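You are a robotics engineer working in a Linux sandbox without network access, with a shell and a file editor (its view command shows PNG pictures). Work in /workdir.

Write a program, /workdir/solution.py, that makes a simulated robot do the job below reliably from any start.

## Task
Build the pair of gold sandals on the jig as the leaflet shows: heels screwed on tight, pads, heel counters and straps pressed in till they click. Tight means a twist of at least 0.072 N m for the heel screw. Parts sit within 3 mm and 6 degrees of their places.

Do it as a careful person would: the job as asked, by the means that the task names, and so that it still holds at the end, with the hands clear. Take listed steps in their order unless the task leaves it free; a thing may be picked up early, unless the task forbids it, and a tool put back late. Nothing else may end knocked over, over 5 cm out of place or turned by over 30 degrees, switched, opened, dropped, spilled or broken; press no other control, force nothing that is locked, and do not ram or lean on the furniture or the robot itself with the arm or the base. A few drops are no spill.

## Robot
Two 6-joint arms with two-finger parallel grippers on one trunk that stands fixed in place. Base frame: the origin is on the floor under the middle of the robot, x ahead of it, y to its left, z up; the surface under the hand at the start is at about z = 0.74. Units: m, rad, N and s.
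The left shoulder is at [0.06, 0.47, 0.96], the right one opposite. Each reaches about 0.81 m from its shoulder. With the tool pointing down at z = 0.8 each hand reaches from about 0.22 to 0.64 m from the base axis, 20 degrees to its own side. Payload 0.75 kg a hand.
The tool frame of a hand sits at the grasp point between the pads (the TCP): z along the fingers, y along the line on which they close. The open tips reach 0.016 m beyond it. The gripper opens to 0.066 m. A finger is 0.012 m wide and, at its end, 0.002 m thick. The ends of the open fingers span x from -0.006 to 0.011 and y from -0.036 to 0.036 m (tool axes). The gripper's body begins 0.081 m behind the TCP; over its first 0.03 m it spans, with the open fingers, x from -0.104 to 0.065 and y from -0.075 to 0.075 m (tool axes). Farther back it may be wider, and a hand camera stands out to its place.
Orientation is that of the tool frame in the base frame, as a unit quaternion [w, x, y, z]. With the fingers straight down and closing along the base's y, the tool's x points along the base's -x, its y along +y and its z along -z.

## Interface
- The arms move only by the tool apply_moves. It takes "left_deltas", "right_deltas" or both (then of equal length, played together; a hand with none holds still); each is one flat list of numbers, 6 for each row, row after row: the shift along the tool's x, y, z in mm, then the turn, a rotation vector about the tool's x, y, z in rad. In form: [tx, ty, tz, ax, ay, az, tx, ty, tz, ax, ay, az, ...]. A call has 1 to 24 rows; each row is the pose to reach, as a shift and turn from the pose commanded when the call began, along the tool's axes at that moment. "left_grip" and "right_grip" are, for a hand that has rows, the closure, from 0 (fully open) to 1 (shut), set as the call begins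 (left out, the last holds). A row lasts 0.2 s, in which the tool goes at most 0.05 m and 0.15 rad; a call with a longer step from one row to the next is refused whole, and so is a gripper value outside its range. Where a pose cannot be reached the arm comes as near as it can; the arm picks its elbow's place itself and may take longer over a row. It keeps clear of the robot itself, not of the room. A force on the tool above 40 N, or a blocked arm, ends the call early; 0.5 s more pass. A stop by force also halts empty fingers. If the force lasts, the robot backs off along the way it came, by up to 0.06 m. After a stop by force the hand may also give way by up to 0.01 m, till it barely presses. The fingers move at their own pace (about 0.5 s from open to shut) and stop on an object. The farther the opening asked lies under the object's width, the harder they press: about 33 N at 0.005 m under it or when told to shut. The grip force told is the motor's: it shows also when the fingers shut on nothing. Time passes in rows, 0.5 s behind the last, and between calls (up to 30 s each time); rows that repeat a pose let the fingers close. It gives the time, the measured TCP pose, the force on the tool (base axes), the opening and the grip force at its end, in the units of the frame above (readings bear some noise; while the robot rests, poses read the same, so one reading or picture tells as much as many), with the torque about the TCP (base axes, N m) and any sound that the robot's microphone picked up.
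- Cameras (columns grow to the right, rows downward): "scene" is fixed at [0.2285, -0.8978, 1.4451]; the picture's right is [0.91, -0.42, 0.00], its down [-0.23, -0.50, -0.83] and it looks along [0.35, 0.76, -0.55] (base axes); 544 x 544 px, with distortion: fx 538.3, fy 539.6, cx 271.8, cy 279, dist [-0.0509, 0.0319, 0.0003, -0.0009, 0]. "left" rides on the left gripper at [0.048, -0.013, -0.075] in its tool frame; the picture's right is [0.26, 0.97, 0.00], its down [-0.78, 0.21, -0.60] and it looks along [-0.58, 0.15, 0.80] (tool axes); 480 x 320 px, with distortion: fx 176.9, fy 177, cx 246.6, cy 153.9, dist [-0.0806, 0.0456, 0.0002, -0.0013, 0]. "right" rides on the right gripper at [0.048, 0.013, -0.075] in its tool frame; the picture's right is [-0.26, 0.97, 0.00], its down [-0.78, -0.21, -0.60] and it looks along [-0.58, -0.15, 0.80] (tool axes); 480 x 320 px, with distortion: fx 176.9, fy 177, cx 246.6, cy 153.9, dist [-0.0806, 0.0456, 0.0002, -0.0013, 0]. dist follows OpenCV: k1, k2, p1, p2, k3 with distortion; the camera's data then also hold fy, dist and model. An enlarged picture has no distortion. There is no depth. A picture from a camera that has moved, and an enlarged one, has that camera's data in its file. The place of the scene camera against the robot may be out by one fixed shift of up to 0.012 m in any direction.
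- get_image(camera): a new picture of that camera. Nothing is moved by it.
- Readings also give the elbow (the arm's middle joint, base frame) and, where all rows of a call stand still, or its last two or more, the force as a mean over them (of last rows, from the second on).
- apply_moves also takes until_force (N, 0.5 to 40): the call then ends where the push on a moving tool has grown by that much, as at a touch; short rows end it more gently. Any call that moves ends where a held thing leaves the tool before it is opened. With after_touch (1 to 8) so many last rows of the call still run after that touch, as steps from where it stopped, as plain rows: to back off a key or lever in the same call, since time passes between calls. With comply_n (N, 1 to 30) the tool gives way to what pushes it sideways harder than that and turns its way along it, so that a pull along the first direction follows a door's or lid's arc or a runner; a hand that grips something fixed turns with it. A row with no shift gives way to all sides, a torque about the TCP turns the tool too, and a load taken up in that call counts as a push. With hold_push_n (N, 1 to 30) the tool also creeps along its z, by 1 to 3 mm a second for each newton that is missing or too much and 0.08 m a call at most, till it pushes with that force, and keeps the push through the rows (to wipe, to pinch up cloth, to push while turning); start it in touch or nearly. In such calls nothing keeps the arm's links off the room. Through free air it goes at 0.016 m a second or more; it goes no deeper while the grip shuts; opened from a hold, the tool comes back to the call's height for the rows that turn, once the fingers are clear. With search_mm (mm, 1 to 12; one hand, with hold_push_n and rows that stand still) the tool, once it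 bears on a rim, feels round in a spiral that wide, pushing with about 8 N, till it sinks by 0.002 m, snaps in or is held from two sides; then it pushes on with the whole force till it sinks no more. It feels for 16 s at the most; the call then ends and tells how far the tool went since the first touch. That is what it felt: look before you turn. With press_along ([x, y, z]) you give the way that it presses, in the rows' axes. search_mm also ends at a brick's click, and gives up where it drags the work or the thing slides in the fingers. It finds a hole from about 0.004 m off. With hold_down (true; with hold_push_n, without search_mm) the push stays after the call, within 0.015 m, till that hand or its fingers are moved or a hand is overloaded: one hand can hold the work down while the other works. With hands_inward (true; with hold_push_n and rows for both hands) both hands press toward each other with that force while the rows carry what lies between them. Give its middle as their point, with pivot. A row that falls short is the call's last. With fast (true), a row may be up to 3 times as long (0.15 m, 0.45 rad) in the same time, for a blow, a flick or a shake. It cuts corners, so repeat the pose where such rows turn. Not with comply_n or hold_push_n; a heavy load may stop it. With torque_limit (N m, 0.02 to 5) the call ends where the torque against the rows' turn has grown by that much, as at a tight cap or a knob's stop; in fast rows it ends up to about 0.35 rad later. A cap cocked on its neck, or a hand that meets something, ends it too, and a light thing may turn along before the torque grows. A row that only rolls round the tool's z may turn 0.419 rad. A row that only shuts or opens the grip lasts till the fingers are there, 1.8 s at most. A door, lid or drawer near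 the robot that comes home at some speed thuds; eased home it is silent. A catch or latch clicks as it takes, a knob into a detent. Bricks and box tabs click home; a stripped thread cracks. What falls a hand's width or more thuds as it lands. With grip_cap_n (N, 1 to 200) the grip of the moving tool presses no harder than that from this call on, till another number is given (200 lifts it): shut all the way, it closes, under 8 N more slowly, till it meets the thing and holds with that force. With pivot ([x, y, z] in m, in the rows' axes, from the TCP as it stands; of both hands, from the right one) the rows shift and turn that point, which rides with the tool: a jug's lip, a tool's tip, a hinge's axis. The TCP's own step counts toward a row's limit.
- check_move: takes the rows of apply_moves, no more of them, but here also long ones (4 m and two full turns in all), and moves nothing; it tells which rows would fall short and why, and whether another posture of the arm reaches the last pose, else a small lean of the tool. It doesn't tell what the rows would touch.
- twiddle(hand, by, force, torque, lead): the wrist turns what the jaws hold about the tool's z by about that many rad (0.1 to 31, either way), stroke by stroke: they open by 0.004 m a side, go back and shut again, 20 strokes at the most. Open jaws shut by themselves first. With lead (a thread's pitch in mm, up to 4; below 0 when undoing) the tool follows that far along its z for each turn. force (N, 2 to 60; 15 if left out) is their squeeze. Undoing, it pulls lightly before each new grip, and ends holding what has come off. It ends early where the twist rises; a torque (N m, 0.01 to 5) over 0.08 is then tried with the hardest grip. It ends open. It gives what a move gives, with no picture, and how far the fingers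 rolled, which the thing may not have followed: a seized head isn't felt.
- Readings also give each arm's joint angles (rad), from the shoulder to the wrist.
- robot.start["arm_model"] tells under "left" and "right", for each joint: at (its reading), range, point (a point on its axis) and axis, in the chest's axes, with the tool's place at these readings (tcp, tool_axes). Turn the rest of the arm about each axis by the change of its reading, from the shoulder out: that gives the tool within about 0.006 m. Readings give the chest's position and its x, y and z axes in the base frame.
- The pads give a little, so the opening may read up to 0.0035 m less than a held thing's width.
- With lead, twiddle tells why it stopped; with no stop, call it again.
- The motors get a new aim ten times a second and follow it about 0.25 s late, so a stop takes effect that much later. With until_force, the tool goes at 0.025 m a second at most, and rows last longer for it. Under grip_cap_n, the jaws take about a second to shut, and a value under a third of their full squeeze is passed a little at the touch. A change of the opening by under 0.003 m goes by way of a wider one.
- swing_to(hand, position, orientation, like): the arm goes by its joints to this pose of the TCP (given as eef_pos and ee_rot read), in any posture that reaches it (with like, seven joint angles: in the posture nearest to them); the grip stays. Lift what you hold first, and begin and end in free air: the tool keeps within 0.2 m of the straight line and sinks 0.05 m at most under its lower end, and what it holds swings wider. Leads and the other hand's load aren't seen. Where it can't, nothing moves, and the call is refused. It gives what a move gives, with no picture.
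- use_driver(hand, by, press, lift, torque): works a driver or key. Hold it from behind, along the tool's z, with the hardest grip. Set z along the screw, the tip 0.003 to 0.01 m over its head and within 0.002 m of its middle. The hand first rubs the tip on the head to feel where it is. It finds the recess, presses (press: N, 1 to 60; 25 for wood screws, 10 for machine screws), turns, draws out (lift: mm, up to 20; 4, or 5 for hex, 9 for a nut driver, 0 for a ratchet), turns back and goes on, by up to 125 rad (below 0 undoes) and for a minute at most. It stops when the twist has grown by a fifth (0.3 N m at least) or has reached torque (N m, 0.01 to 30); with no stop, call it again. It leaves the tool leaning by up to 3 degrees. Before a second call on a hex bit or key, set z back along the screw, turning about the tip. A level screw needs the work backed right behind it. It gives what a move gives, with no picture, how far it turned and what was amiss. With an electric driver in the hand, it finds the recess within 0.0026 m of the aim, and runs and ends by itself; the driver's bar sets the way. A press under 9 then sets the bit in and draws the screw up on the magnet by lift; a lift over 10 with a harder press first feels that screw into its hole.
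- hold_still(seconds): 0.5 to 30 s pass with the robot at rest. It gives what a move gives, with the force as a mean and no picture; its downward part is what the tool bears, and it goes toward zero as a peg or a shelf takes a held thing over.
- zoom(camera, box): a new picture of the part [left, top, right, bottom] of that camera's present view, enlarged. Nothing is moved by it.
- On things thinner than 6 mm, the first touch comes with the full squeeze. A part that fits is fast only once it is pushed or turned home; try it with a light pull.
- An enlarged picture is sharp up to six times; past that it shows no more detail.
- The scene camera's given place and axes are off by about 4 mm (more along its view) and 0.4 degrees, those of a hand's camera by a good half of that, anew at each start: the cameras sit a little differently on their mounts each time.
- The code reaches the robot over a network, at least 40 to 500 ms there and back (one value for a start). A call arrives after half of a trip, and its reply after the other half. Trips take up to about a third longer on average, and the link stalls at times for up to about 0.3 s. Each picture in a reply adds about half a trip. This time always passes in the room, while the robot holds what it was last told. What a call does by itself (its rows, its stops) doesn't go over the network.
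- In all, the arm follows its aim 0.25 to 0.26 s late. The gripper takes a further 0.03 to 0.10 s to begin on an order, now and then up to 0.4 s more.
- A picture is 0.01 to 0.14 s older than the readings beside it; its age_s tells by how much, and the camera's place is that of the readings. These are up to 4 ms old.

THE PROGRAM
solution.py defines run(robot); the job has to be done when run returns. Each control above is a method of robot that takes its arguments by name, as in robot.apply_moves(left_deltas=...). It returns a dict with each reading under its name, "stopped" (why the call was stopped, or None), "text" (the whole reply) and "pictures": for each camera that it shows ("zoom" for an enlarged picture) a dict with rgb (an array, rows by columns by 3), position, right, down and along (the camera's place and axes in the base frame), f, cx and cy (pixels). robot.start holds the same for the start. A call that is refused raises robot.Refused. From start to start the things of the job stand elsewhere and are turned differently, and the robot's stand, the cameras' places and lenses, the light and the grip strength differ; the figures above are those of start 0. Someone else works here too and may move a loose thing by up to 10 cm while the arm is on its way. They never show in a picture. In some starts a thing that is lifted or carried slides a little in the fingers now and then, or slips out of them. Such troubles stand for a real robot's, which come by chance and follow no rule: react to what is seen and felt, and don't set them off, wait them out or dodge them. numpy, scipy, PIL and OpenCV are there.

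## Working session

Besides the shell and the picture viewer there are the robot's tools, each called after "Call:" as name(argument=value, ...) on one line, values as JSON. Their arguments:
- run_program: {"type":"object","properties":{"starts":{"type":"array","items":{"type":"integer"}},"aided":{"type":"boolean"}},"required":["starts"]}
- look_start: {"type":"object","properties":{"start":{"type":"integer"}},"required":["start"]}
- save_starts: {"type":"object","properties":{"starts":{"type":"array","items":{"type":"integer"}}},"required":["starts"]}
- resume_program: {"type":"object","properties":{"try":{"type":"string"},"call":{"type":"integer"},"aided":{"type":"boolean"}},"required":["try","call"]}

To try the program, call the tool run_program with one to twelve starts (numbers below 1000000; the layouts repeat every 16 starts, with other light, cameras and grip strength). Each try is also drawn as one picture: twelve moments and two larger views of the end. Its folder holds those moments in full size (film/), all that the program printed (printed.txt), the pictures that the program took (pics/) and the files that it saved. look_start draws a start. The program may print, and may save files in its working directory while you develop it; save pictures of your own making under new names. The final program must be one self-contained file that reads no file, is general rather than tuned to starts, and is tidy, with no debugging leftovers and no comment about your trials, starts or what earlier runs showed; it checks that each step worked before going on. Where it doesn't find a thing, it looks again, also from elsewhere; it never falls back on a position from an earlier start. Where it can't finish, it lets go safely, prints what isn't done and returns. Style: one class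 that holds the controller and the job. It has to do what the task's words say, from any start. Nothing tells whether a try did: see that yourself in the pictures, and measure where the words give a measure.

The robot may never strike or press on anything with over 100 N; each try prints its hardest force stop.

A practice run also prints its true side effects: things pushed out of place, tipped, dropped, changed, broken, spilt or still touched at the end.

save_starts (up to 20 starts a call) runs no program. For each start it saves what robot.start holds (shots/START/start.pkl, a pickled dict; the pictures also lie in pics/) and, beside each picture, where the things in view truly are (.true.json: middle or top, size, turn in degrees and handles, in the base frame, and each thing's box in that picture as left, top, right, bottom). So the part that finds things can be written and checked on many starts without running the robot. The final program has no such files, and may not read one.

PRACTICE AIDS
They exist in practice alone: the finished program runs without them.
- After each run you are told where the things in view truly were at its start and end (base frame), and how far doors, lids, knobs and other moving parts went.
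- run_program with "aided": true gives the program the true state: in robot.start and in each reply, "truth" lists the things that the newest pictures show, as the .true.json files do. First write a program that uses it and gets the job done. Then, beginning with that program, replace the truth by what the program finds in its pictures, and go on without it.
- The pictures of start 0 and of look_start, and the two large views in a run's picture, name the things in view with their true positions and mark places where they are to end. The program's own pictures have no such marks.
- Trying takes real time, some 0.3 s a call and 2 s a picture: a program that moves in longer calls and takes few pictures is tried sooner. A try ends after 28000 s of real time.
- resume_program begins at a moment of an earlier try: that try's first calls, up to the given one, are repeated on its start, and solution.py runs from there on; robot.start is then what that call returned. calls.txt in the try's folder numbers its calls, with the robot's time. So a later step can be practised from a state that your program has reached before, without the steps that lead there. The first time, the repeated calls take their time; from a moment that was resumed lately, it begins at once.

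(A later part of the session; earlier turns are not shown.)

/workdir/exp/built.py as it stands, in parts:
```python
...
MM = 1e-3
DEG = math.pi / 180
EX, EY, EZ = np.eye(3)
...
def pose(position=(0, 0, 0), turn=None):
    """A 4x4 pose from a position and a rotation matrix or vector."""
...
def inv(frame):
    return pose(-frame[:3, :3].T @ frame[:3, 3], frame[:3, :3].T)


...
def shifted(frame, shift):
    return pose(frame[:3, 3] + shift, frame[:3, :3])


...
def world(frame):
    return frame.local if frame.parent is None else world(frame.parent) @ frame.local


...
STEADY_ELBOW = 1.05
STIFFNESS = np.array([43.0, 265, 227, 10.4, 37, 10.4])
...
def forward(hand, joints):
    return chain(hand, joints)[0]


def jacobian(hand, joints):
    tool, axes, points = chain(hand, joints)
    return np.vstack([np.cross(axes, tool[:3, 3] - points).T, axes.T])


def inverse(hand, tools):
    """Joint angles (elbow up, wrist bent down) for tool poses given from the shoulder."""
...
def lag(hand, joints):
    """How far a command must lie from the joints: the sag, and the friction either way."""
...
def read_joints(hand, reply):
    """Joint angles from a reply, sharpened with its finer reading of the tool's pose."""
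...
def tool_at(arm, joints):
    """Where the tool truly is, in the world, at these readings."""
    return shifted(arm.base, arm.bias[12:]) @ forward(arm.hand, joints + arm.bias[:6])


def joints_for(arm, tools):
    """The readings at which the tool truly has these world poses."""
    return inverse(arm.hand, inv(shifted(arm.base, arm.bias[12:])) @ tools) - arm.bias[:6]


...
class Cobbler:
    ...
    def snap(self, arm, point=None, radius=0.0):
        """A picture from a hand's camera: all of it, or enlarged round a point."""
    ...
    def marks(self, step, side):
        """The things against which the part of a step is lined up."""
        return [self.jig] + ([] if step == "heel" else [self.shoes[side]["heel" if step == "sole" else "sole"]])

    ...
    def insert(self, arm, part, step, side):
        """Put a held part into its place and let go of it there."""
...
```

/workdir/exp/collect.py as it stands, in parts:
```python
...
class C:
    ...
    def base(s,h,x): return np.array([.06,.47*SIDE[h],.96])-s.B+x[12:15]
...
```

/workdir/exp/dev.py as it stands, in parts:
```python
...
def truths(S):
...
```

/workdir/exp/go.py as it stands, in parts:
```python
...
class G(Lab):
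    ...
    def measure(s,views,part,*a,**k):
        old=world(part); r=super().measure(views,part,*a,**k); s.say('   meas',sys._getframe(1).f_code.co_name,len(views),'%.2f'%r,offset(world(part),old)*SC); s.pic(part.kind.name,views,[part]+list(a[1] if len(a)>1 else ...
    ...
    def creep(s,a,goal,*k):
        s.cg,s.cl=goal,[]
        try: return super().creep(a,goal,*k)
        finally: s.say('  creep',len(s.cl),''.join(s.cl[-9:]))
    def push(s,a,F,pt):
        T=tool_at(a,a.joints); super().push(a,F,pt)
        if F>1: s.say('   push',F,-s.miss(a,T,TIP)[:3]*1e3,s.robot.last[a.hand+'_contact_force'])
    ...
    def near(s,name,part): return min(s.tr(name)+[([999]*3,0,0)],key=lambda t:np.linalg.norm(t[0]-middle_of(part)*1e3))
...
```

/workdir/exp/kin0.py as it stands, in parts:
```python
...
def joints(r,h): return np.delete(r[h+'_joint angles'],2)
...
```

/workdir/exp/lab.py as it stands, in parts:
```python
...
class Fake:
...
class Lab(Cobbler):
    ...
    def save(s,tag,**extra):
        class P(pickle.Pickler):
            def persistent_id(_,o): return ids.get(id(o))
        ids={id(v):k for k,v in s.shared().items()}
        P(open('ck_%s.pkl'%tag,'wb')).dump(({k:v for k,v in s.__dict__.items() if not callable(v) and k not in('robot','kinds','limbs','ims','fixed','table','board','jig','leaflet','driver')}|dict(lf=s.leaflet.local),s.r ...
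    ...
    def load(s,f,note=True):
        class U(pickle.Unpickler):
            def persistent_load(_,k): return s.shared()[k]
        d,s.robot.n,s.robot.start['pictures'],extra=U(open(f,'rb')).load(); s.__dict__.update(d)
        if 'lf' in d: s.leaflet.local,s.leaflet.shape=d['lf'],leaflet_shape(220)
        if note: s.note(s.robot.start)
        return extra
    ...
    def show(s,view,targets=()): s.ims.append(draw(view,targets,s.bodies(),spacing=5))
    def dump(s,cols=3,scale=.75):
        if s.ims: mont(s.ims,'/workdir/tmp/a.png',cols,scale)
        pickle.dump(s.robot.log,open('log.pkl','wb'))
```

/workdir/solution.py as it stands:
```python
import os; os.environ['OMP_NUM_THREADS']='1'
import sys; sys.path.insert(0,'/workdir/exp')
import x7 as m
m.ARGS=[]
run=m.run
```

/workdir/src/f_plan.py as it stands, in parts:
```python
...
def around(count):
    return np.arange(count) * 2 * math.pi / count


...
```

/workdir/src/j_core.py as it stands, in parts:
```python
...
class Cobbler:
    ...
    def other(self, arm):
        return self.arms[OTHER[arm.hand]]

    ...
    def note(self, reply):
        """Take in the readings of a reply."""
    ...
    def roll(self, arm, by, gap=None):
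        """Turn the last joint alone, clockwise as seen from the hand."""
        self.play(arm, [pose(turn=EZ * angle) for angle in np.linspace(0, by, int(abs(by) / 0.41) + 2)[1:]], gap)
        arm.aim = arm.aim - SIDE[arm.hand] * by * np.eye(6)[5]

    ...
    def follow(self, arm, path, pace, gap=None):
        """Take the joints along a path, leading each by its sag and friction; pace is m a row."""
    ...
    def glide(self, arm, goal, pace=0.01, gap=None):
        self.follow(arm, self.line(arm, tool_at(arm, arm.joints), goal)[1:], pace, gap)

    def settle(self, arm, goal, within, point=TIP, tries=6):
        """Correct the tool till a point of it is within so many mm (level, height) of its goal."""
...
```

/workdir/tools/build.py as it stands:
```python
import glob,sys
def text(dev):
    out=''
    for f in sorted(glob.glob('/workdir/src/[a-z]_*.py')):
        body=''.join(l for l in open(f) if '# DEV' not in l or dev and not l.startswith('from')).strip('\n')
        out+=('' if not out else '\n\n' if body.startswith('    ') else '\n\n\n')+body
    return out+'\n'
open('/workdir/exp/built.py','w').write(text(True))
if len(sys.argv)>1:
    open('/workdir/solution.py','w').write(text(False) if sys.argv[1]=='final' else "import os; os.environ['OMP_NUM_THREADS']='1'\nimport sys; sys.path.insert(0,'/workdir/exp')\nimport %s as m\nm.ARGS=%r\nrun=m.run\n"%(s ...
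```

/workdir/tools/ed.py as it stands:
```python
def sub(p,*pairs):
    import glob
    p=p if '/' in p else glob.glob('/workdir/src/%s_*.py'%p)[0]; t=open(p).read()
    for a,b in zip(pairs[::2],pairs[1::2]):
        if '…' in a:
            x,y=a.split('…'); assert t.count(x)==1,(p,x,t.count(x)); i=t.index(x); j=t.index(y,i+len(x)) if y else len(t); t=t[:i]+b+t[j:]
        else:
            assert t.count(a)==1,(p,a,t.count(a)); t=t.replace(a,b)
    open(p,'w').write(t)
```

Call:
resume_program(try="046_start13", call=695, aided=true)

```text
start 13: the program ran to its end; ended at 1148 s after 14 calls; force stops 0; side effects: sd driver is still touched; picture: runs/047_start13/film.png
truly, at the start (base frame, m): block heel middle [0.677, 0.341, 0.765], turned 48.0 degrees; left sandal sole middle [0.455, 0.17, 0.775], turned -90.0 degrees; block heel middle [0.641, 0.478, 0.765], turned -146.0 degrees; right sandal sole middle [0.455, -0.19, 0.775], turned -90.0 degrees; heel screw middle [0.384, 0.227, 0.758], turned 52.0 degrees; heel pad middle [0.315, 0.275, 0.761], turned -90.0 degrees; heel counter middle [0.449, 0.361, 0.77], turned 114.0 degrees; wide strap middle [0.359, 0.467, 0.764], turned -139.0 degrees; bow strap middle [0.635, 0.261, 0.76], turned -111.0 degrees; heel screw middle [0.29, 0.325, 0.758], turned -150.0 degrees; heel pad middle [0.315, -0.295, 0.761], turned -90.0 degrees; heel counter middle [0.39, -0.295, 0.775], turned -90.0 degrees; wide strap middle [0.48, -0.295, 0.775], turned -90.0 degrees; bow strap middle [0.632, -0.328, 0.76], turned -110.0 degrees; sandal jig middle [0.455, -0.01, 0.756], turned -90.0 degrees; sandal kit board middle [0.44, -0.01, 0.767], turned -90.0 degrees
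truly, at the end (base frame, m): block heel middle [0.362, -0.065, 0.782], turned -89.0 degrees; left sandal sole middle [0.455, 0.045, 0.783], turned -90.0 degrees; block heel middle [0.362, 0.045, 0.782], turned -87.0 degrees; right sandal sole middle [0.455, -0.065, 0.783], turned -91.0 degrees; heel screw middle [0.364, -0.065, 0.804], turned -49.0 degrees; heel pad middle [0.315, 0.275, 0.761], turned -90.0 degrees; heel counter middle [0.449, 0.361, 0.77], turned 114.0 degrees; wide strap middle [0.359, 0.467, 0.764], turned -139.0 degrees; bow strap middle [0.635, 0.261, 0.76], turned -111.0 degrees; heel screw middle [0.364, 0.045, 0.809], turned -176.0 degrees; heel pad middle [0.315, -0.295, 0.761], turned -90.0 degrees; heel counter middle [0.39, -0.295, 0.775], turned -90.0 degrees; wide strap middle [0.48, -0.295, 0.775], turned -90.0 degrees; bow strap middle [0.632, -0.328, 0.76], turned -110.0 degrees; cross screwdriver middle [0.369, 0.028, 0.918], turned -63.0 degrees; sandal kit board middle [0.44, -0.01, 0.767], turned -90.0 degrees
#700 t1118    meas run 2 0.71 [-0.2  0.1 -0.1 -0.   0.   0. ]
#706 t1124    meas run 2 0.73 [ 0.3 -0.3  0.3 -0.  -0.1  0.1]
   #708 use_driver: turned: 0.0 | stopped: the bit has slid off the head
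([-76, 55, 69], -176.0, 0) ([-78, 55, 42], -87.0, 0) [0.8 0.1 1.8 0.5 0.6 0.7] [-55.8 -19.7  94.3]
709
```

View /workdir/tmp/a.png

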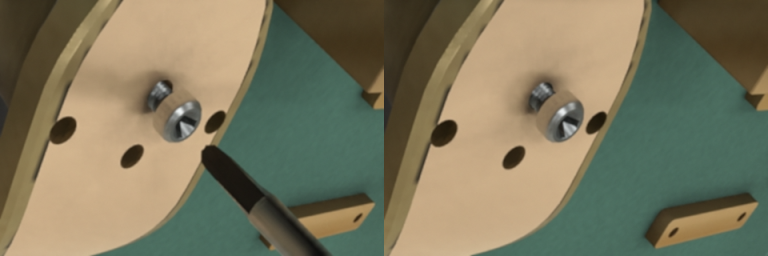

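```bash
cd /workdir; cat > exp/x7.py <<'EOF'
from go import *
def run(robot):
    s=G(robot); s.B=truths(13)[0]; s.load('/workdir/runs/046_start13/ck_in.pkl'); s.driver.local=pose((0,-3,0))
    a=s.arms['left']; d=a.held; sc=s.shoes['left']['screw']; arms=[a,s.other(a)]
    def top(): return world(sc)[:3,3]+4*MM*EZ
    def tool(h):
        T=np.array([pose(top()+h*EZ,EZ*t)@inv(d.local) for t in around(360)]); return T[np.argmin(abs(joints_for(a,T)[:,5]-a.joints[5]))]
    s.glide(a,shifted(tool_at(a,a.joints),.012*EZ)); s.roll(a,1.5); s.glide(a,tool(.008))
    for k in range(2):
        V=[s.snap(b,top()+.015*EZ,.035) for b in arms]
        s.measure(V,d,(1.5,.5),s.marks('screw','left')); s.settle(a,tool(.003),(.7,1.5),d.local[:3,3])
    for k in range(3):
        if s.creep(a,tool(0),d.local[:3,3],0,-.003)<0: break
    s.push(a,4,top()); s.show(s.snap(arms[1],top(),.02),[]); s.save('in'); print('in',s.robot.n)
    for k in range(13):
        s.roll(a,.3); print('%.0f %.0f %.3f %.1f'%((k+1)*.3/DEG,s.near('screw',sc)[1],a.twist,(world(d)[2,3]-top()[2])*1e3),s.near('heel',sc)[1:],end=' | ')
    s.show(s.snap(arms[1],top(),.02),[]); s.dump(2,.8)
    s.save('end'); print(s.robot.n)
EOF
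```

```text
(no output)
```

Call:
resume_program(try="046_start13", call=695, aided=true)

```text
start 13: the program ran to its end; ended at 1196 s after 81 calls; force stops 0; side effects: sd driver is still touched; picture: runs/048_start13/film.png
truly, at the start (base frame, m): block heel middle [0.677, 0.341, 0.765], turned 48.0 degrees; left sandal sole middle [0.455, 0.17, 0.775], turned -90.0 degrees; block heel middle [0.641, 0.478, 0.765], turned -146.0 degrees; right sandal sole middle [0.455, -0.19, 0.775], turned -90.0 degrees; heel screw middle [0.384, 0.227, 0.758], turned 52.0 degrees; heel pad middle [0.315, 0.275, 0.761], turned -90.0 degrees; heel counter middle [0.449, 0.361, 0.77], turned 114.0 degrees; wide strap middle [0.359, 0.467, 0.764], turned -139.0 degrees; bow strap middle [0.635, 0.261, 0.76], turned -111.0 degrees; heel screw middle [0.29, 0.325, 0.758], turned -150.0 degrees; heel pad middle [0.315, -0.295, 0.761], turned -90.0 degrees; heel counter middle [0.39, -0.295, 0.775], turned -90.0 degrees; wide strap middle [0.48, -0.295, 0.775], turned -90.0 degrees; bow strap middle [0.632, -0.328, 0.76], turned -110.0 degrees; sandal jig middle [0.455, -0.01, 0.756], turned -90.0 degrees; sandal kit board middle [0.44, -0.01, 0.767], turned -90.0 degrees
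truly, at the end (base frame, m): block heel middle [0.362, -0.065, 0.782], turned -89.0 degrees; left sandal sole middle [0.454, 0.047, 0.785], turned -91.0 degrees; block heel middle [0.362, 0.046, 0.783], turned -90.0 degrees; right sandal sole middle [0.455, -0.065, 0.783], turned -91.0 degrees; heel screw middle [0.364, -0.065, 0.804], turned -49.0 degrees; heel pad middle [0.315, 0.275, 0.761], turned -90.0 degrees; heel counter middle [0.449, 0.361, 0.77], turned 114.0 degrees; wide strap middle [0.359, 0.467, 0.764], turned -139.0 degrees; bow strap middle [0.635, 0.261, 0.76], turned -111.0 degrees; heel screw middle [0.363, 0.048, 0.81], turned 162.0 degrees; heel pad middle [0.315, -0.295, 0.761], turned -90.0 degrees; heel counter middle [0.39, -0.295, 0.775], turned -90.0 degrees; wide strap middle [0.48, -0.295, 0.775], turned -90.0 degrees; bow strap middle [0.632, -0.328, 0.76], turned -110.0 degrees; cross screwdriver middle [0.358, 0.05, 0.919], turned 142.0 degrees; sandal kit board middle [0.44, -0.01, 0.767], turned -90.0 degrees
#700 t1118    meas run 2 0.73 [ 0.1  0.3 -0.1  0.1 -0.1  0.1]
#706 t1124    meas run 2 0.74 [-0.2 -0.8  0.1 -0.2  0.1  0.1]
#731 t1152   creep 18 (-0.0 -1.0 2.1|-1)(-0.0 -0.9 2.1|-0)(-0.0 -0.8 2.1|0)(-1.2 0.9 -0.1|2)(-1.0 1.3 -0.3|-1)(-0.9 1.2 -0.2|-3)(-0.8 1.1 -0.0|-4)(-0.5 0.5 0.3|-2)(1.5 1.6 0.5|-4)
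#748 t1169   creep 16 (-2.3 1.8 0.5|-4)(-1.6 0.9 2.6|-2)(-1.6 0.5 2.7|-3)(0.3 0.3 2.7|-1)(1.1 -0.5 2.8|-2)(1.9 -1.3 3.0|-0)(-0.1 -2.6 2.8|-1)(-0.2 -1.8 3.1|-3)(0.2 -1.4 3.1|-0)
#760 t1180   creep 11 (-0.2 0.1 1.5|1)(-0.4 0.1 1.8|-2)(-0.4 0.1 1.9|-3)(-0.4 0.1 2.0|-1)(-0.4 0.1 2.1|0)(-0.4 0.6 3.8|-6)(-0.3 0.4 4.0|-4)(-0.2 0.3 4.2|-3)(-0.1 -0.1 4.3|-3)
#761 t1182    push 4 [-1.5 -0.5 -2.9] [0.2, -1.5, 1.5]
in 762
17 -177 0.012 -0.1 (-88.0, 1) | 34 -178 -0.015 0.0 (-88.0, 1) | 52 -178 -0.009 -0.3 (-89.0, 0) | 69 177 -0.015 -0.4 (-89.0, 0) | 86 178 -0.002 -1.3 (-89.0, 0) | 103 177 -0.035 -1.4 (-89.0, 1) | 120 177 0.002 -1.2 (-90.0, 2) | 138 176 -0.004 -1.6 (-90.0, 0) | 155 176 -0.001 -1.6 (-90.0, 1) | 172 176 -0.006 -1.3 (-90.0, 1) | 189 176 -0.012 -1.1 (-90.0, 2) | 206 177 0.006 -1.2 (-89.0, 3) | 223 162 0.006 -1.3 (-90.0, 3) | 776
```

View /workdir/tmp/a.png

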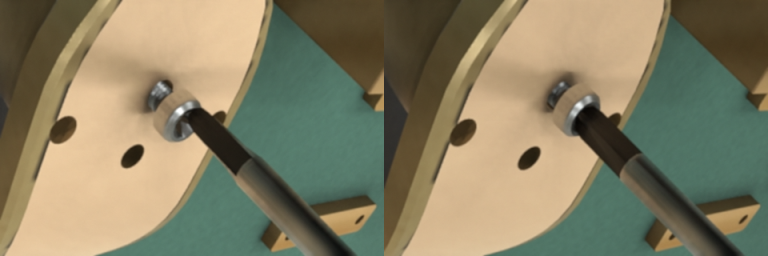

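```bash
cd /workdir; cat exp/lg.py; python - <<'EOF'
import sys; sys.path.insert(0,'exp')
from lab import *
L=pickle.load(open('runs/048_start13/log.pkl','rb'))
s=Lab(Fake(13)); s.load('runs/046_start13/ck_in.pkl',False); a=s.arms['left']
T=forward('left',a.aim); np.set_printoptions(precision=1,linewidth=200,suppress=True)
for n,k,arg,r in L:
    if 'left_deltas' in arg:
        d=np.array(arg['left_deltas'][-6:]); T=T@pose(d[:3]*MM,d[3:]); q=read_joints('left',r); aim=inverse('left',T)
        if 706<n<732 or 748<n<766: print(n,(aim*1e3).round().astype(int),((aim-q)*1e3).round().astype(int),((T@[0,0,.178,1])-forward('left',q)@[0,0,.178,1])[:3]*1e3,r['left_contact_force'])
EOF
```

```text
import sys,pickle,numpy as np
np.set_printoptions(precision=3,suppress=True,linewidth=200)
L=pickle.load(open('/workdir/runs/%s/log.pkl'%sys.argv[1],'rb'))
for n,k,a,r in L:
    if int(sys.argv[2])<=n<=int(sys.argv[3]):
        h=a.get('hand') or ('left' if 'left_deltas' in a else 'right'); d=np.reshape(a.get(h+'_deltas',[0]*6),(-1,6))
        print(n,h[0],len(d),d[-1,:3].round(1).tolist(),d[-1,3:].round(3).tolist(),'g',a.get(h+'_grip'),'q',np.delete(r[h+'_joint angles'],2).tolist(),'z',r[h+'_eef_pos'][2],'F',r[h+'_contact_force'],'gap',r[h+'_finger_gap'])
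707 [ 916  562  889   76 1656 1202] [ -1 -28   1   4  -4   0] [ 2.1 -4.5 14.1] [5.9, -7.8, 2.7]
708 [ 916  562  890   75 1655 1203] [  0 -27   0  -2  -4   1] [ 3.5 -3.5 14.1] [0.4, -1.9, -0.7]
709 [ 916  562  890   75 1655 1203] [  0 -27  -3   1  -6   1] [ 3.8 -5.5 15. ] [-0.9, 1.8, -2.0]
710 [ 916  561  892   75 1654 1203] [  0 -27  -5   3  -3   1] [ 3.2 -5.7 15.8] [3.8, -5.0, 0.4]
711 [ 916  560  894   75 1652 1203] [  0 -25  -9  -5  -3   0] [ 6.  -4.9 15.6] [-4.5, 7.4, -5.5]
712 [ 916  558  897   76 1650 1203] [  0 -26   1   3  -7   0] [ 2.4 -4.9 13.1] [-3.2, 4.8, -5.1]
713 [ 916  542  899   74 1652 1203] [ -1 -42   4  -1  -6   2] [ 4.4 -4.5 20.8] [5.9, -8.6, 1.9]
714 [ 916  543  902   73 1649 1204] [  0 -40   3  -2  -5   1] [ 4.1 -4.  19.9] [8.0, -10.1, 3.3]
715 [ 916  544  904   72 1648 1203] [  0 -39   2   0  -3   1] [ 3.2 -4.1 19.4] [6.8, -8.7, 2.2]
716 [ 917  545  906   73 1647 1204] [  1 -37   4   2  -5   2] [ 2.1 -4.7 18.3] [3.7, -4.0, 0.1]
717 [ 917  546  908   75 1646 1204] [  1 -35   1   4  -6   2] [ 2.  -6.1 17.9] [6.2, -9.3, 2.0]
718 [ 918  548  908   77 1643 1204] [  0 -34   1   5  -8   0] [ 2.3 -6.6 17.2] [1.6, -2.3, 0.1]
719 [ 917  549  908   78 1641 1203] [  0 -32   2   7 -10   0] [ 2.4 -7.1 16.3] [3.5, -2.8, -0.2]
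720 [ 917  551  909   80 1639 1202] [ -1 -31  -2  -2  -3  -1] [ 4.5 -3.7 16.3] [5.5, -7.0, 2.9]
721 [ 917  552  907   74 1641 1202] [ -1 -29  -4  -1  -2  -2] [ 4.1 -3.9 16.1] [-0.5, 0.0, -1.6]
722 [ 916  553  907   73 1642 1201] [ -1 -28  -3  -2  -1  -3] [ 4.2 -3.3 15.7] [-0.4, 0.1, -2.0]
723 [ 916  553  907   72 1644 1200] [ -1 -28  -3  -3   0  -3] [ 4.2 -2.6 15.3] [2.8, -3.3, -0.8]
724 [ 916  554  907   71 1645 1199] [ -1 -27  -3  -4   1  -4] [ 4.2 -2.  15. ] [2.5, -3.4, -0.2]
725 [ 915  554  907   70 1646 1199] [ -1 -27  -3  -5   2  -5] [ 4.2 -1.5 14.7] [3.2, -1.6, 0.3]
726 [ 915  555  907   69 1647 1198] [ -1 -26 -11  -5   5  -5] [ 5.5 -2.6 16.6] [7.0, -7.5, 2.3]
727 [ 915  556  907   69 1644 1198] [ -1 -24 -13  -6   2  -5] [ 6.1 -3.6 16. ] [1.7, -1.7, -1.1]
728 [ 916  558  907   68 1640 1198] [  0 -22 -14  -7   0  -4] [ 6.8 -4.5 15.1] [-2.0, 1.4, -2.8]
729 [ 916  560  907   67 1637 1198] [  0 -20 -13  -7  -3  -4] [ 7.3 -5.2 14.2] [-2.7, 2.9, -3.5]
730 [ 917  562  906   67 1635 1199] [  1 -18 -12  -8  -6  -3] [ 7.6 -5.3 13. ] [-3.0, 3.2, -1.9]
731 [ 917  563  905   66 1634 1199] [  1 -17 -12  -3  -7  -3] [ 6.  -6.8 12.8] [-4.9, 8.3, -4.1]
749 [ 916  539  915   77 1637 1203] [  0 -39   2  -2  -5   1] [ 4.3 -4.3 19.7] [5.8, -8.7, 3.0]
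750 [ 916  540  915   74 1638 1203] [  0 -38   2  -1  -3   1] [ 3.5 -3.8 18.8] [3.4, -4.2, -0.7]
751 [ 916  542  915   73 1640 1203] [  0 -35   0  -2  -2   1] [ 3.6 -3.7 18.2] [7.0, -8.7, 2.7]
752 [ 917  545  913   72 1641 1203] [  0 -33  -5  -2   2   1] [ 3.9 -3.9 18.6] [5.7, -6.9, 0.6]
753 [ 917  547  912   72 1641 1203] [  0 -30  -6  -2   1   1] [ 4.2 -4.1 17.5] [0.5, 0.2, -1.7]
754 [ 917  549  911   72 1641 1204] [  0 -28  -8  -3   0   2] [ 4.5 -4.2 16.6] [-0.1, -0.2, -2.7]
755 [ 917  552  909   71 1641 1204] [  0 -25  -9  -3   0   2] [ 4.7 -4.3 15.7] [2.5, -2.9, -0.7]
756 [ 916  554  908   71 1641 1204] [  0 -22 -11  -3   0   2] [ 5.  -4.3 14.8] [3.9, -4.8, 0.1]
757 [ 916  556  906   71 1641 1204] [  0 -20  -7  -3  -6   2] [ 5.3 -4.9 12.3] [-6.0, 7.6, -5.6]
758 [ 917  560  905   70 1640 1204] [  0 -16  -8  -4  -7   2] [ 5.5 -5.2 10.9] [-5.7, 6.0, -4.0]
759 [ 917  563  903   70 1639 1205] [  0 -14  -8  -4  -8   2] [ 5.7 -5.3  9.6] [-4.0, 7.1, -3.2]
760 [ 917  566  902   70 1639 1205] [  1 -11  -9  -5  -8   2] [ 5.7 -5.1  8.2] [-5.4, 7.1, -3.2]
761 [ 916  575  917   79 1647 1203] [ 0 -4  1 -3  2  1] [0.7 1.4 1.8] [0.2, -1.5, 1.5]
763 [ 916  575  917   79 1647  903] [ -1  -7   2  -3  -1 -16] [1.8 0.5 3.1] [-6.3, 7.6, -0.6]
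764 [ 916  575  917   79 1647  603] [-2 -8  4 -3 -3 -9] [2.3 0.4 3.1] [-4.7, 5.5, -0.9]
765 [ 916  575  917   79 1647  303] [-2 -8  2 -4 -2 -9] [2.6 0.7 3.4] [2.2, -5.4, 6.2]
```

```bash
cd /workdir; cat > /tmp/e.py <<'EOF'
import sys; sys.path.insert(0,'/workdir/tools')
from ed import sub
sub('e','def mount_of(arm):','''def leaning(arm, joints, point):
    """How far the joints are to be led for each newton with which the tool leans down on a point."""
    lever = point - tool_at(arm, joints)[:3, 3]
    wrench = (np.array([-EZ, np.cross(lever, -EZ)]) @ arm.base[:3, :3]).ravel()
    return jacobian(arm.hand, joints + arm.bias[:6]).T @ wrench / STIFFNESS


def mount_of(arm):''')
sub('j','''        lever = point - tool_at…        sag, friction = lag(arm.hand, arm.joints)
        aim = arm.joints + sag + arm.slack.mean(0) + lead +''','''        lead = force * leaning(arm, arm.joints, point)
''',
'''    def follow(self, arm, path, pace, gap=None):
        """Take the joints along a path, leading each by its sag and friction; pace is m a row."""''',
'''    def follow(self, arm, path, pace, gap=None, force=0, point=0):
        """Take the joints along a path, leading each by its sag and friction; pace is m a row.

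        With a force, the tool leans down on a point all the while.
        """''',
'middle = joints + sag + arm.slack.mean(0)\n','middle = joints + sag + arm.slack.mean(0) + (force and force * leaning(arm, joints, point))\n',
'and arm.aim_known and arm.joints[2] > STEADY_ELBOW:','and arm.aim_known and arm.joints[2] > STEADY_ELBOW and not force:')
EOF
python /tmp/e.py
cat > exp/x7.py <<'EOF'
from go import *
def run(robot):
    s=G(robot); s.B=truths(13)[0]; s.load('/workdir/runs/048_start13/ck_end.pkl'); s.driver.local=pose((0,-3,0))
    a=s.arms['left']; d=a.held; sc=s.shoes['left']['screw']; arms=[a,s.other(a)]
    def top(): return world(sc)[:3,3]+4*MM*EZ
    def tool(h):
        T=np.array([pose(top()+h*EZ,EZ*t)@inv(d.local) for t in around(720)]); return T[np.argmin(abs(joints_for(a,T)[:,5]-a.joints[5]))]
    def H(): return world(d)[2,3]-top()[2]
    def wind(by,F,h=None):
        T=tool(H() if h is None else h); s.follow(a,joints_for(a,np.array([pose(top(),-EZ*t)@pose(-top())@T for t in np.linspace(0,by,6)[1:]])),.016,None,F,top())
        print('%.0f %.0f %.3f %.1f'%(-a.joints[5]/DEG,s.near('screw',sc)[1],a.twist,H()*1e3),s.near('heel',sc)[1:],end=' | ')
    for k in range(16): wind(-.3,6)
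    print(); s.show(s.snap(arms[1],top(),.02),[])
    for k in range(16): wind(.3,6)
    s.show(s.snap(arms[1],top(),.02),[]); s.dump(2,.8)
    s.save('end'); print(s.robot.n)
EOF
python tools/build.py x7
```

```text
(no output)
```

Call:
resume_program(try="048_start13", call=776, aided=true)

```text
start 13: the program ran to its end; ended at 1271 s after 34 calls; force stops 0; side effects: sd driver is still touched; picture: runs/049_start13/film.png
truly, at the start (base frame, m): block heel middle [0.677, 0.341, 0.765], turned 48.0 degrees; left sandal sole middle [0.455, 0.17, 0.775], turned -90.0 degrees; block heel middle [0.641, 0.478, 0.765], turned -146.0 degrees; right sandal sole middle [0.455, -0.19, 0.775], turned -90.0 degrees; heel screw middle [0.384, 0.227, 0.758], turned 52.0 degrees; heel pad middle [0.315, 0.275, 0.761], turned -90.0 degrees; heel counter middle [0.449, 0.361, 0.77], turned 114.0 degrees; wide strap middle [0.359, 0.467, 0.764], turned -139.0 degrees; bow strap middle [0.635, 0.261, 0.76], turned -111.0 degrees; heel screw middle [0.29, 0.325, 0.758], turned -150.0 degrees; heel pad middle [0.315, -0.295, 0.761], turned -90.0 degrees; heel counter middle [0.39, -0.295, 0.775], turned -90.0 degrees; wide strap middle [0.48, -0.295, 0.775], turned -90.0 degrees; bow strap middle [0.632, -0.328, 0.76], turned -110.0 degrees; sandal jig middle [0.455, -0.01, 0.756], turned -90.0 degrees; sandal kit board middle [0.44, -0.01, 0.767], turned -90.0 degrees
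truly, at the end (base frame, m): block heel middle [0.362, -0.064, 0.782], turned -89.0 degrees; left sandal sole middle [0.454, 0.045, 0.783], turned -90.0 degrees; block heel middle [0.362, 0.046, 0.782], turned -92.0 degrees; right sandal sole middle [0.455, -0.065, 0.783], turned -91.0 degrees; heel screw middle [0.364, -0.064, 0.804], turned -49.0 degrees; heel pad middle [0.315, 0.275, 0.761], turned -90.0 degrees; heel counter middle [0.449, 0.361, 0.77], turned 114.0 degrees; wide strap middle [0.359, 0.467, 0.764], turned -139.0 degrees; bow strap middle [0.635, 0.261, 0.76], turned -111.0 degrees; heel screw middle [0.363, 0.046, 0.809], turned 159.0 degrees; heel pad middle [0.315, -0.295, 0.761], turned -90.0 degrees; heel counter middle [0.39, -0.295, 0.775], turned -90.0 degrees; wide strap middle [0.48, -0.295, 0.775], turned -90.0 degrees; bow strap middle [0.632, -0.328, 0.76], turned -110.0 degrees; cross screwdriver middle [0.359, 0.047, 0.917], turned 137.0 degrees; sandal kit board middle [0.44, -0.01, 0.767], turned -90.0 degrees
137 177 -0.015 -2.7 (-90.0, 0) | 120 -170 -0.051 -2.8 (-90.0, 0) | 103 -153 -0.010 -3.0 (-90.0, 0) | 86 -135 0.005 -3.0 (-90.0, 0) | 69 -118 -0.001 -2.8 (-89.0, 1) | 52 -101 -0.020 -3.0 (-89.0, 0) | 34 -84 0.003 -2.7 (-89.0, 0) | 17 -67 -0.034 -2.8 (-89.0, 0) | -0 -50 0.008 -2.7 (-89.0, 0) | -18 -32 -0.052 -2.7 (-89.0, 0) | -35 -15 -0.034 -2.8 (-89.0, 0) | -52 2 0.029 -3.0 (-89.0, 0) | -70 19 0.003 -2.9 (-89.0, 0) | -87 35 0.015 -3.0 (-89.0, 0) | -104 53 0.004 -3.0 (-89.0, 0) | -121 69 0.010 -2.9 (-88.0, 0) | 
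-103 52 0.005 -2.9 (-89.0, 0) | -86 35 0.004 -3.0 (-89.0, 0) | -69 19 0.007 -3.2 (-89.0, 0) | -52 2 0.019 -3.0 (-90.0, 0) | -35 -15 0.035 -3.3 (-90.0, 0) | -18 -31 0.020 -3.3 (-90.0, 0) | -1 -48 0.013 -3.1 (-90.0, 0) | 17 -65 0.007 -3.1 (-91.0, 0) | 34 -82 0.015 -3.1 (-91.0, 0) | 51 -99 -0.026 -3.1 (-91.0, 0) | 67 -116 -0.035 -3.2 (-91.0, 0) | 85 -133 0.034 -3.2 (-91.0, 0) | 101 -150 0.043 -3.3 (-92.0, 0) | 118 -167 0.007 -3.2 (-92.0, 1) | 135 176 -0.009 -3.4 (-92.0, 0) | 152 159 0.053 -3.5 (-92.0, 0) | 810
```

```bash
cd /workdir; cat > exp/x7.py <<'EOF'
from go import *
def run(robot):
    s=G(robot); s.B=truths(13)[0]; s.load('/workdir/runs/049_start13/ck_end.pkl'); s.driver.local=pose((0,-3,0))
    a=s.arms['left']; d=a.held; sc=s.shoes['left']['screw']; arms=[a,s.other(a)]; st=Record(tot=24.,yaw=159.); z0=sc.local[2,3]
    def top(): return world(sc)[:3,3]+4*MM*EZ
    def tool(h):
        T=np.array([pose(top()+h*EZ,EZ*t)@inv(d.local) for t in around(720)]); return T[np.argmin(abs(joints_for(a,T)[:,5]-a.joints[5]))]
    def H(): return world(d)[2,3]-top()[2]
    def wind(by,F,h=None):
        T=tool(H() if h is None else h); s.follow(a,joints_for(a,np.array([pose(top()-F/6*t*THREAD*EZ,-EZ*t)@pose(-top())@T for t in np.linspace(0,by,int(abs(by)*15)+2)[1:]])),.016,None,F,top())
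        y=s.near('screw',sc)[1]; dy=(st.yaw-y+60)%360-60; st.tot+=dy; st.yaw=y; sc.local[2,3]=z0-min(st.tot*DEG,37)*THREAD
        print('%.0f/%.0f %.3f %.1f'%(dy,by/DEG,a.twist,H()*1e3),s.near('heel',sc)[1:],end=' | ')
    for back in (4.71,4.71,4.0,4.4,5.0,4.71,4.71,4.71,4.71,4.71):
        s.glide(a,tool(.004),.004); wind(-back,0,.004); s.settle(a,tool(.002),(.7,1.),d.local[:3,3]); s.glide(a,tool(-.002),.002); s.push(a,5,top()); print('h%.1f'%(H()*1e3),end=' ')
        if st.tot*DEG>32: break
        for k in range(4): wind(.4,6)
        wind(back-1.6,6); print(st.tot*DEG)
    s.save('end',st=st); print(s.robot.n)
EOF
```

```text
(no output)
```

Call:
resume_program(try="049_start13", call=810, aided=true)

```text
start 13: the program ran to its end; ended at 1584 s after 119 calls; force stops 0; side effects: sd driver is still touched; picture: runs/050_start13/film.png
truly, at the start (base frame, m): block heel middle [0.677, 0.341, 0.765], turned 48.0 degrees; left sandal sole middle [0.455, 0.17, 0.775], turned -90.0 degrees; block heel middle [0.641, 0.478, 0.765], turned -146.0 degrees; right sandal sole middle [0.455, -0.19, 0.775], turned -90.0 degrees; heel screw middle [0.384, 0.227, 0.758], turned 52.0 degrees; heel pad middle [0.315, 0.275, 0.761], turned -90.0 degrees; heel counter middle [0.449, 0.361, 0.77], turned 114.0 degrees; wide strap middle [0.359, 0.467, 0.764], turned -139.0 degrees; bow strap middle [0.635, 0.261, 0.76], turned -111.0 degrees; heel screw middle [0.29, 0.325, 0.758], turned -150.0 degrees; heel pad middle [0.315, -0.295, 0.761], turned -90.0 degrees; heel counter middle [0.39, -0.295, 0.775], turned -90.0 degrees; wide strap middle [0.48, -0.295, 0.775], turned -90.0 degrees; bow strap middle [0.632, -0.328, 0.76], turned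 -110.0 degrees; sandal jig middle [0.455, -0.01, 0.756], turned -90.0 degrees; sandal kit board middle [0.44, -0.01, 0.767], turned -90.0 degrees
truly, at the end (base frame, m): block heel middle [0.362, -0.064, 0.782], turned -89.0 degrees; left sandal sole middle [0.454, 0.044, 0.783], turned -90.0 degrees; block heel middle [0.361, 0.046, 0.782], turned -96.0 degrees; right sandal sole middle [0.454, -0.065, 0.783], turned -91.0 degrees; heel screw middle [0.364, -0.064, 0.804], turned -48.0 degrees; heel pad middle [0.315, 0.275, 0.761], turned -90.0 degrees; heel counter middle [0.449, 0.361, 0.77], turned 114.0 degrees; wide strap middle [0.359, 0.467, 0.764], turned -139.0 degrees; bow strap middle [0.635, 0.261, 0.76], turned -111.0 degrees; heel screw middle [0.363, 0.046, 0.804], turned -16.0 degrees; heel pad middle [0.315, -0.295, 0.761], turned -90.0 degrees; heel counter middle [0.39, -0.295, 0.775], turned -90.0 degrees; wide strap middle [0.48, -0.295, 0.775], turned -90.0 degrees; bow strap middle [0.632, -0.328, 0.76], turned -110.0 degrees; cross screwdriver middle [0.364, 0.05, 0.914], turned 55.0 degrees; sandal kit board middle [0.44, -0.01, 0.767], turned -90.0 degrees
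0/-270 -0.004 2.6 (-92.0, 0) | #821 t1299    push 5 [ 0.8  0.8 -2.3] [3.9, -4.7, 7.5]
h-3.3 24/23 -0.018 -3.4 (-92.0, 0) | 23/23 -0.006 -3.4 (-93.0, 0) | 22/23 0.022 -3.4 (-93.0, 0) | 23/23 0.057 -3.5 (-93.0, 0) | 178/178 -0.029 -3.5 (-94.0, 0) | 5.1312680008633285
0/-270 0.039 3.5 (-94.0, 0) | #836 t1337    push 5 [ 0.2  0.5 -0.2] [-3.6, 4.8, 1.9]
h-2.1 21/23 -0.002 -3.1 (-94.0, 1) | 23/23 -0.006 -3.3 (-94.0, 1) | 22/23 0.034 -3.6 (-95.0, 0) | 23/23 0.011 -3.5 (-95.0, 0) | 178/178 -0.028 -3.5 (-95.0, 0) | 9.791297103688189
0/-229 0.004 2.8 (-95.0, 0) | #853 t1376    push 5 [ 0.7  1.  -1. ] [-0.9, 3.1, 3.1]
h-2.3 0/23 0.000 -2.7 (-95.0, 0) | 6/23 -0.001 -3.6 (-95.0, 0) | 20/23 0.045 -3.7 (-95.0, 0) | 22/23 -0.025 -3.9 (-95.0, 0) | 136/138 0.011 -3.9 (-95.0, 0) | 13.002702927357754
0/-252 -0.052 2.8 (-95.0, 0) | #863 t1406    push 5 [ 0.1  0.2 -0.3] [-1.7, 3.6, 2.7]
h-2.3 0/23 0.018 -2.4 (-95.0, 1) | 0/23 -0.049 -2.7 (-95.0, 0) | 1/23 0.033 -3.6 (-95.0, 0) | 23/23 0.006 -3.7 (-96.0, 0) | 159/160 0.018 -3.9 (-96.0, 0) | 16.19665545850738
0/-286 -0.010 3.6 (-96.0, 0) | #880 t1446    push 5 [ 0.8  0.9 -1.3] [5.6, -6.0, 12.1]
h-2.8 7/23 0.030 -3.5 (-96.0, 1) | 22/23 -0.010 -3.8 (-96.0, 0) | 21/23 0.038 -3.8 (-96.0, 0) | 23/23 -0.024 -3.7 (-96.0, 0) | 195/195 0.016 -3.8 (-96.0, 0) | 20.874137853852183
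-1/-270 -0.050 2.4 (-96.0, 0) | #891 t1480    push 5 [ 0.3  0.4 -0.7] [5.9, -6.9, 12.7]
h-3.8 23/23 0.008 -4.0 (-96.0, 0) | 23/23 0.056 -3.7 (-96.0, 1) | 23/23 0.003 -4.0 (-96.0, 0) | 22/23 0.047 -3.9 (-96.0, 0) | 179/178 0.019 -3.7 (-96.0, 0) | 25.56907354171693
0/-270 -0.011 3.9 (-96.0, 0) | #904 t1515    push 5 [ 0.1 -0.1 -1.2] [5.0, -4.7, 8.3]
h-3.6 23/23 0.019 -3.6 (-96.0, 1) | 22/23 0.014 -3.8 (-96.0, 0) | 23/23 0.014 -3.9 (-96.0, 0) | 22/23 0.007 -3.8 (-96.0, 0) | 178/178 -0.038 -3.2 (-96.0, 2) | 30.246555937061732
0/-270 -0.045 3.7 (-96.0, 0) | #917 t1550    push 5 [-0.1  0.2 -0.9] [2.1, -1.1, 5.1]
h-3.7 23/23 0.011 -3.7 (-96.0, 0) | 22/23 0.017 -3.8 (-96.0, 0) | 23/23 0.023 -3.7 (-96.0, 0) | 23/23 0.021 -3.8 (-96.0, 0) | 175/178 0.175 -3.5 (-96.0, 0) | 34.88913174736665
0/-270 0.013 3.6 (-96.0, 0) | #929 t1583    push 5 [ 0.5  0.3 -0.9] [3.6, -3.4, 4.7]
h-3.2 929
```

```bash
cd /workdir; cat > exp/x7.py <<'EOF'
from go import *
def run(robot):
    s=G(robot); s.B=truths(13)[0]; st=s.load('/workdir/runs/050_start13/ck_end.pkl')['st']; s.driver.local=pose((0,-3,0))
    a=s.arms['left']; d=a.held; sc=s.shoes['left']['screw']; arms=[a,s.other(a)]
    def top(): return world(sc)[:3,3]+4*MM*EZ
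    def tool(h):
        T=np.array([pose(top()+h*EZ,EZ*t)@inv(d.local) for t in around(720)]); return T[np.argmin(abs(joints_for(a,T)[:,5]-a.joints[5]))]
    def H(): return world(d)[2,3]-top()[2]
    def wind(by,F,h=None):
        T=tool(H() if h is None else h); s.follow(a,joints_for(a,np.array([pose(top(),-EZ*t)@pose(-top())@T for t in np.linspace(0,by,int(abs(by)*15)+2)[1:]])),.016,None,F,top())
    for rnd in range(2):
        for k in range(18):
            wind(.2,6); s.roll(a,.06); tw=[a.twist]
            for j in range(3): s.note(s.robot.hold_still(seconds=1)); tw.append(a.twist)
            y=s.near('screw',sc)[1]; dy=(st.yaw-y+60)%360-60; st.tot+=dy; st.yaw=y
            print('%.1f %.0f %.0f'%(st.tot*DEG,y,dy),(np.array(tw)*1e3).round().astype(int),'%.0f %.1f %.1f'%((a.joints[5]-a.aim[5])*1e3,H()*1e3,a.gap*1e3),s.near('heel',sc)[1:])
        s.save('r%d'%rnd,st=st); print(s.robot.n)
        if rnd==0: s.glide(a,tool(.004),.004); wind(-4.71,0,.004); s.settle(a,tool(.002),(.7,1.),d.local[:3,3]); s.glide(a,tool(-.002),.002); s.push(a,5,top())
EOF
```

```text
(no output)
```

Call:
resume_program(try="050_start13", call=929, aided=true)

```text
start 13: the program ran to its end; ended at 1907 s after 191 calls; force stops 0; side effects: sd driver is still touched; picture: runs/051_start13/film.png
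truly, at the start (base frame, m): block heel middle [0.677, 0.341, 0.765], turned 48.0 degrees; left sandal sole middle [0.455, 0.17, 0.775], turned -90.0 degrees; block heel middle [0.641, 0.478, 0.765], turned -146.0 degrees; right sandal sole middle [0.455, -0.19, 0.775], turned -90.0 degrees; heel screw middle [0.384, 0.227, 0.758], turned 52.0 degrees; heel pad middle [0.315, 0.275, 0.761], turned -90.0 degrees; heel counter middle [0.449, 0.361, 0.77], turned 114.0 degrees; wide strap middle [0.359, 0.467, 0.764], turned -139.0 degrees; bow strap middle [0.635, 0.261, 0.76], turned -111.0 degrees; heel screw middle [0.29, 0.325, 0.758], turned -150.0 degrees; heel pad middle [0.315, -0.295, 0.761], turned -90.0 degrees; heel counter middle [0.39, -0.295, 0.775], turned -90.0 degrees; wide strap middle [0.48, -0.295, 0.775], turned -90.0 degrees; bow strap middle [0.632, -0.328, 0.76], turned -110.0 degrees; sandal jig middle [0.455, -0.01, 0.756], turned -90.0 degrees; sandal kit board middle [0.44, -0.01, 0.767], turned -90.0 degrees
truly, at the end (base frame, m): block heel middle [0.361, -0.064, 0.782], turned -89.0 degrees; left sandal sole middle [0.454, 0.045, 0.784], turned -91.0 degrees; block heel middle [0.362, 0.047, 0.782], turned -96.0 degrees; right sandal sole middle [0.454, -0.065, 0.783], turned -91.0 degrees; heel screw middle [0.363, -0.064, 0.804], turned -48.0 degrees; heel pad middle [0.315, 0.275, 0.761], turned -90.0 degrees; heel counter middle [0.449, 0.361, 0.77], turned 114.0 degrees; wide strap middle [0.359, 0.467, 0.764], turned -139.0 degrees; bow strap middle [0.635, 0.261, 0.76], turned -111.0 degrees; heel screw middle [0.363, 0.047, 0.804], turned -84.0 degrees; heel pad middle [0.315, -0.295, 0.761], turned -90.0 degrees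; heel counter middle [0.39, -0.295, 0.775], turned -90.0 degrees; wide strap middle [0.48, -0.295, 0.775], turned -90.0 degrees; bow strap middle [0.632, -0.328, 0.76], turned -110.0 degrees; cross screwdriver middle [0.36, 0.046, 0.913], turned 162.0 degrees; sandal kit board middle [0.44, -0.01, 0.767], turned -90.0 degrees
39.4 84 260 [-19 -39  11 -48] 3 4.2 30.9 (-95.0, 0)
39.4 84 0 [15 -4 20 30] -1 4.1 30.9 (-95.0, 0)
39.4 84 0 [-25  42   5   5] -0 4.6 30.9 (-95.0, 1)
39.4 84 0 [ 32  17  17 -11] 1 5.0 30.9 (-95.0, 0)
39.4 84 0 [ -7 -35 -45  -6] -2 3.1 30.9 (-95.0, 0)
39.6 74 10 [30 14 11  7] 5 2.9 30.9 (-95.0, 0)
39.8 60 14 [50 70 38 33] 1 2.9 30.9 (-95.0, 0)
40.1 45 15 [ 72  63 -20  29] 3 2.9 30.9 (-96.0, 0)
40.3 32 13 [141 108 113  91] 9 2.8 30.9 (-96.0, 0)
40.6 17 15 [117 122 110 121] 11 2.9 30.9 (-96.0, 0)
40.8 3 14 [141 165 140 136] 16 2.8 30.9 (-96.0, 0)
41.1 -11 14 [214 159 181 158] 14 2.9 30.9 (-96.0, 0)
41.3 -24 13 [240 221 197 220] 20 3.0 30.9 (-96.0, 0)
41.6 -38 14 [214  74  82  81] 10 3.3 30.9 (-96.0, 1)
41.8 -53 15 [257 175 102 125] 9 2.8 30.9 (-97.0, 0)
42.1 -67 14 [298 275 248 235] 17 2.9 30.9 (-97.0, 0)
42.3 -81 14 [322 339 333 249] 16 2.9 30.9 (-97.0, 0)
42.6 -95 14 [358 263 246 252] 16 3.0 30.9 (-97.0, 0)
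1019
#1030 t1759    push 5 [0.1 0.5 0. ] [-3.8, 5.1, 4.2]
44.5 151 114 [14 14 36  4] 3 3.0 30.9 (-93.0, 0)
44.8 139 12 [-1 -5 23 -5] -2 3.3 30.9 (-93.0, 0)
44.9 128 11 [-11   2 -35  14] 2 2.9 30.9 (-93.0, 0)
45.2 114 14 [-12  -2   7  -6] -0 2.7 30.9 (-93.0, 0)
45.4 100 14 [47 35 36  0] 1 2.9 30.9 (-94.0, 0)
45.7 85 15 [-13  60  16  17] 3 2.8 30.9 (-94.0, 0)
45.9 72 13 [34 24 66  9] 2 2.9 30.9 (-94.0, 0)
46.2 58 14 [86 30 27 61] 9 2.8 30.9 (-94.0, 0)
46.4 43 15 [107  80  83  62] 5 2.8 30.9 (-95.0, 0)
46.7 29 14 [76 54 97 78] 6 2.7 30.9 (-95.0, 0)
46.9 14 15 [88 42 83 40] 1 3.0 30.9 (-95.0, 0)
47.2 -1 15 [184 196 190 187] 5 2.9 30.9 (-95.0, 0)
47.4 -15 14 [234 197 184 167] 16 2.7 30.9 (-96.0, 0)
47.7 -29 14 [215 195 129 175] 11 2.7 30.9 (-96.0, 0)
47.9 -43 14 [272 265 250 234] 17 2.5 30.9 (-96.0, 0)
48.2 -57 14 [294 275 290 281] 21 2.9 30.9 (-96.0, 0)
48.4 -70 13 [338 288 311 288] 18 2.6 30.9 (-96.0, 0)
48.6 -84 14 [320 305 259 281] 17 2.8 30.9 (-96.0, 0)
1120
```

```bash
cd /workdir; python - <<'EOF'
import re
for S in (4,10,13,17,22,3):
    tot=None
    for l in open(f'runs/043_start{S}/log.txt'):
        if 'sits screw' in l and 'False' in l:
            m=re.findall(r'\], (-?[\d.]+), \d+\)',l)
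            z=int(re.findall(r', (\d+)\], -?[\d.]+, \d+\)',l)[0])
            if z>67:
                if tot is not None: print(S,' '.join(out))
                yaw=float(m[0]); tot=0; out=[]; h0=None
        m=re.match(r'\s+([\d.]+) (-?[\d.]+) ([\d.]+) \(\[.*?(\d+)\], (-?[\d.]+), \d+\) \((-?[\d.]+)',l)
        if m:
            t,tw,g,z,y,h=map(float,m.groups()); h0=h0 or h; tot+=(yaw-y+60)%360-60; yaw=y
            if 35.5<t<43.5: out.append('%.1f:%.2f%s(%d)'%(t,(tot+h-h0)/57.296,"'" if z<64.5 else '',tw*100))
    print(S,' '.join(out))
EOF
```

```text
4 35.7:35.36(7) 36.4:36.02'(8) 37.0:36.70'(13) 37.7:37.38'(8) 38.4:38.01'(8) 39.1:38.57'(9) 39.8:38.89'(6) 40.4:39.03'(13) 41.1:39.13(-2) 41.8:39.13'(5) 42.5:39.13'(7) 43.2:39.13'(7)
4 35.7:35.36(8) 36.4:36.04'(7) 37.0:36.72'(8) 37.7:37.38'(8) 38.4:38.05'(2) 39.1:38.41'(6) 39.7:38.43'(9) 40.4:38.45'(12) 41.1:38.47'(1) 41.8:38.52'(4) 42.5:38.52(7) 43.1:38.50(-3)
10 35.7:35.38(6) 36.4:36.04'(7) 37.0:36.72'(9) 37.7:37.38'(13) 38.4:37.98'(1) 39.1:38.57'(18) 39.8:39.10'(13) 40.4:39.13'(9)
10 35.7:35.50(2) 36.4:36.15(7) 37.0:36.83'(4) 37.7:37.49'(4) 38.4:38.15'(7) 39.1:38.55'(6) 39.8:38.85'(3) 40.4:39.03'(3) 41.1:39.17'(5) 41.8:39.23'(9) 42.5:39.27'(10) 43.2:39.29'(9)
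13 35.7:35.50(8) 36.4:36.16'(20) 37.0:36.84'(7) 37.7:37.49'(10) 38.4:38.03'(11) 39.1:38.47'(11) 39.7:38.96'(12) 40.4:38.99'(11)
13 35.7:34.91(7) 36.4:35.57(1) 37.0:36.25(3) 37.7:36.91'(3) 38.4:37.59'(5) 39.1:38.27'(7) 39.8:38.36'(12) 40.4:38.50'(11) 41.1:38.50(7) 41.8:38.59'(2) 42.5:38.73'(6) 43.2:38.90'(7)
17 35.7:34.87(2) 36.4:35.53(6) 37.0:36.18(7) 37.7:36.86'(1) 38.4:37.49'(7) 39.1:37.91'(12) 39.8:38.19'(17) 40.4:38.27'(11)
17 35.7:34.82(9) 36.4:35.50(11) 37.0:36.18'(9) 37.7:36.83'(0) 38.4:37.49'(4) 39.1:37.86'(4) 39.7:38.12'(9) 40.4:38.29'(11) 41.1:38.33'(9)
22 35.7:35.15(5) 36.4:35.81(0) 37.0:36.48(5) 37.7:37.12'(3) 38.4:37.77'(10) 39.1:38.33'(7) 39.7:38.66'(17) 40.4:38.83'(11)
22 35.7:35.12(9) 36.4:35.78(10) 37.0:36.46'(8) 37.7:37.12'(5) 38.4:37.70'(8) 39.1:38.27'(12) 39.8:38.68'(13) 40.4:38.92'(10)
3 
3 35.7:35.41(2) 36.4:36.09(6) 37.0:36.77(0) 37.7:37.42(2) 38.4:38.08(8) 39.1:38.26(13) 39.7:38.31(-4) 40.4:38.36(0) 41.1:38.38(11) 41.8:38.40(7) 42.5:38.43(14) 43.1:38.43(14)
```

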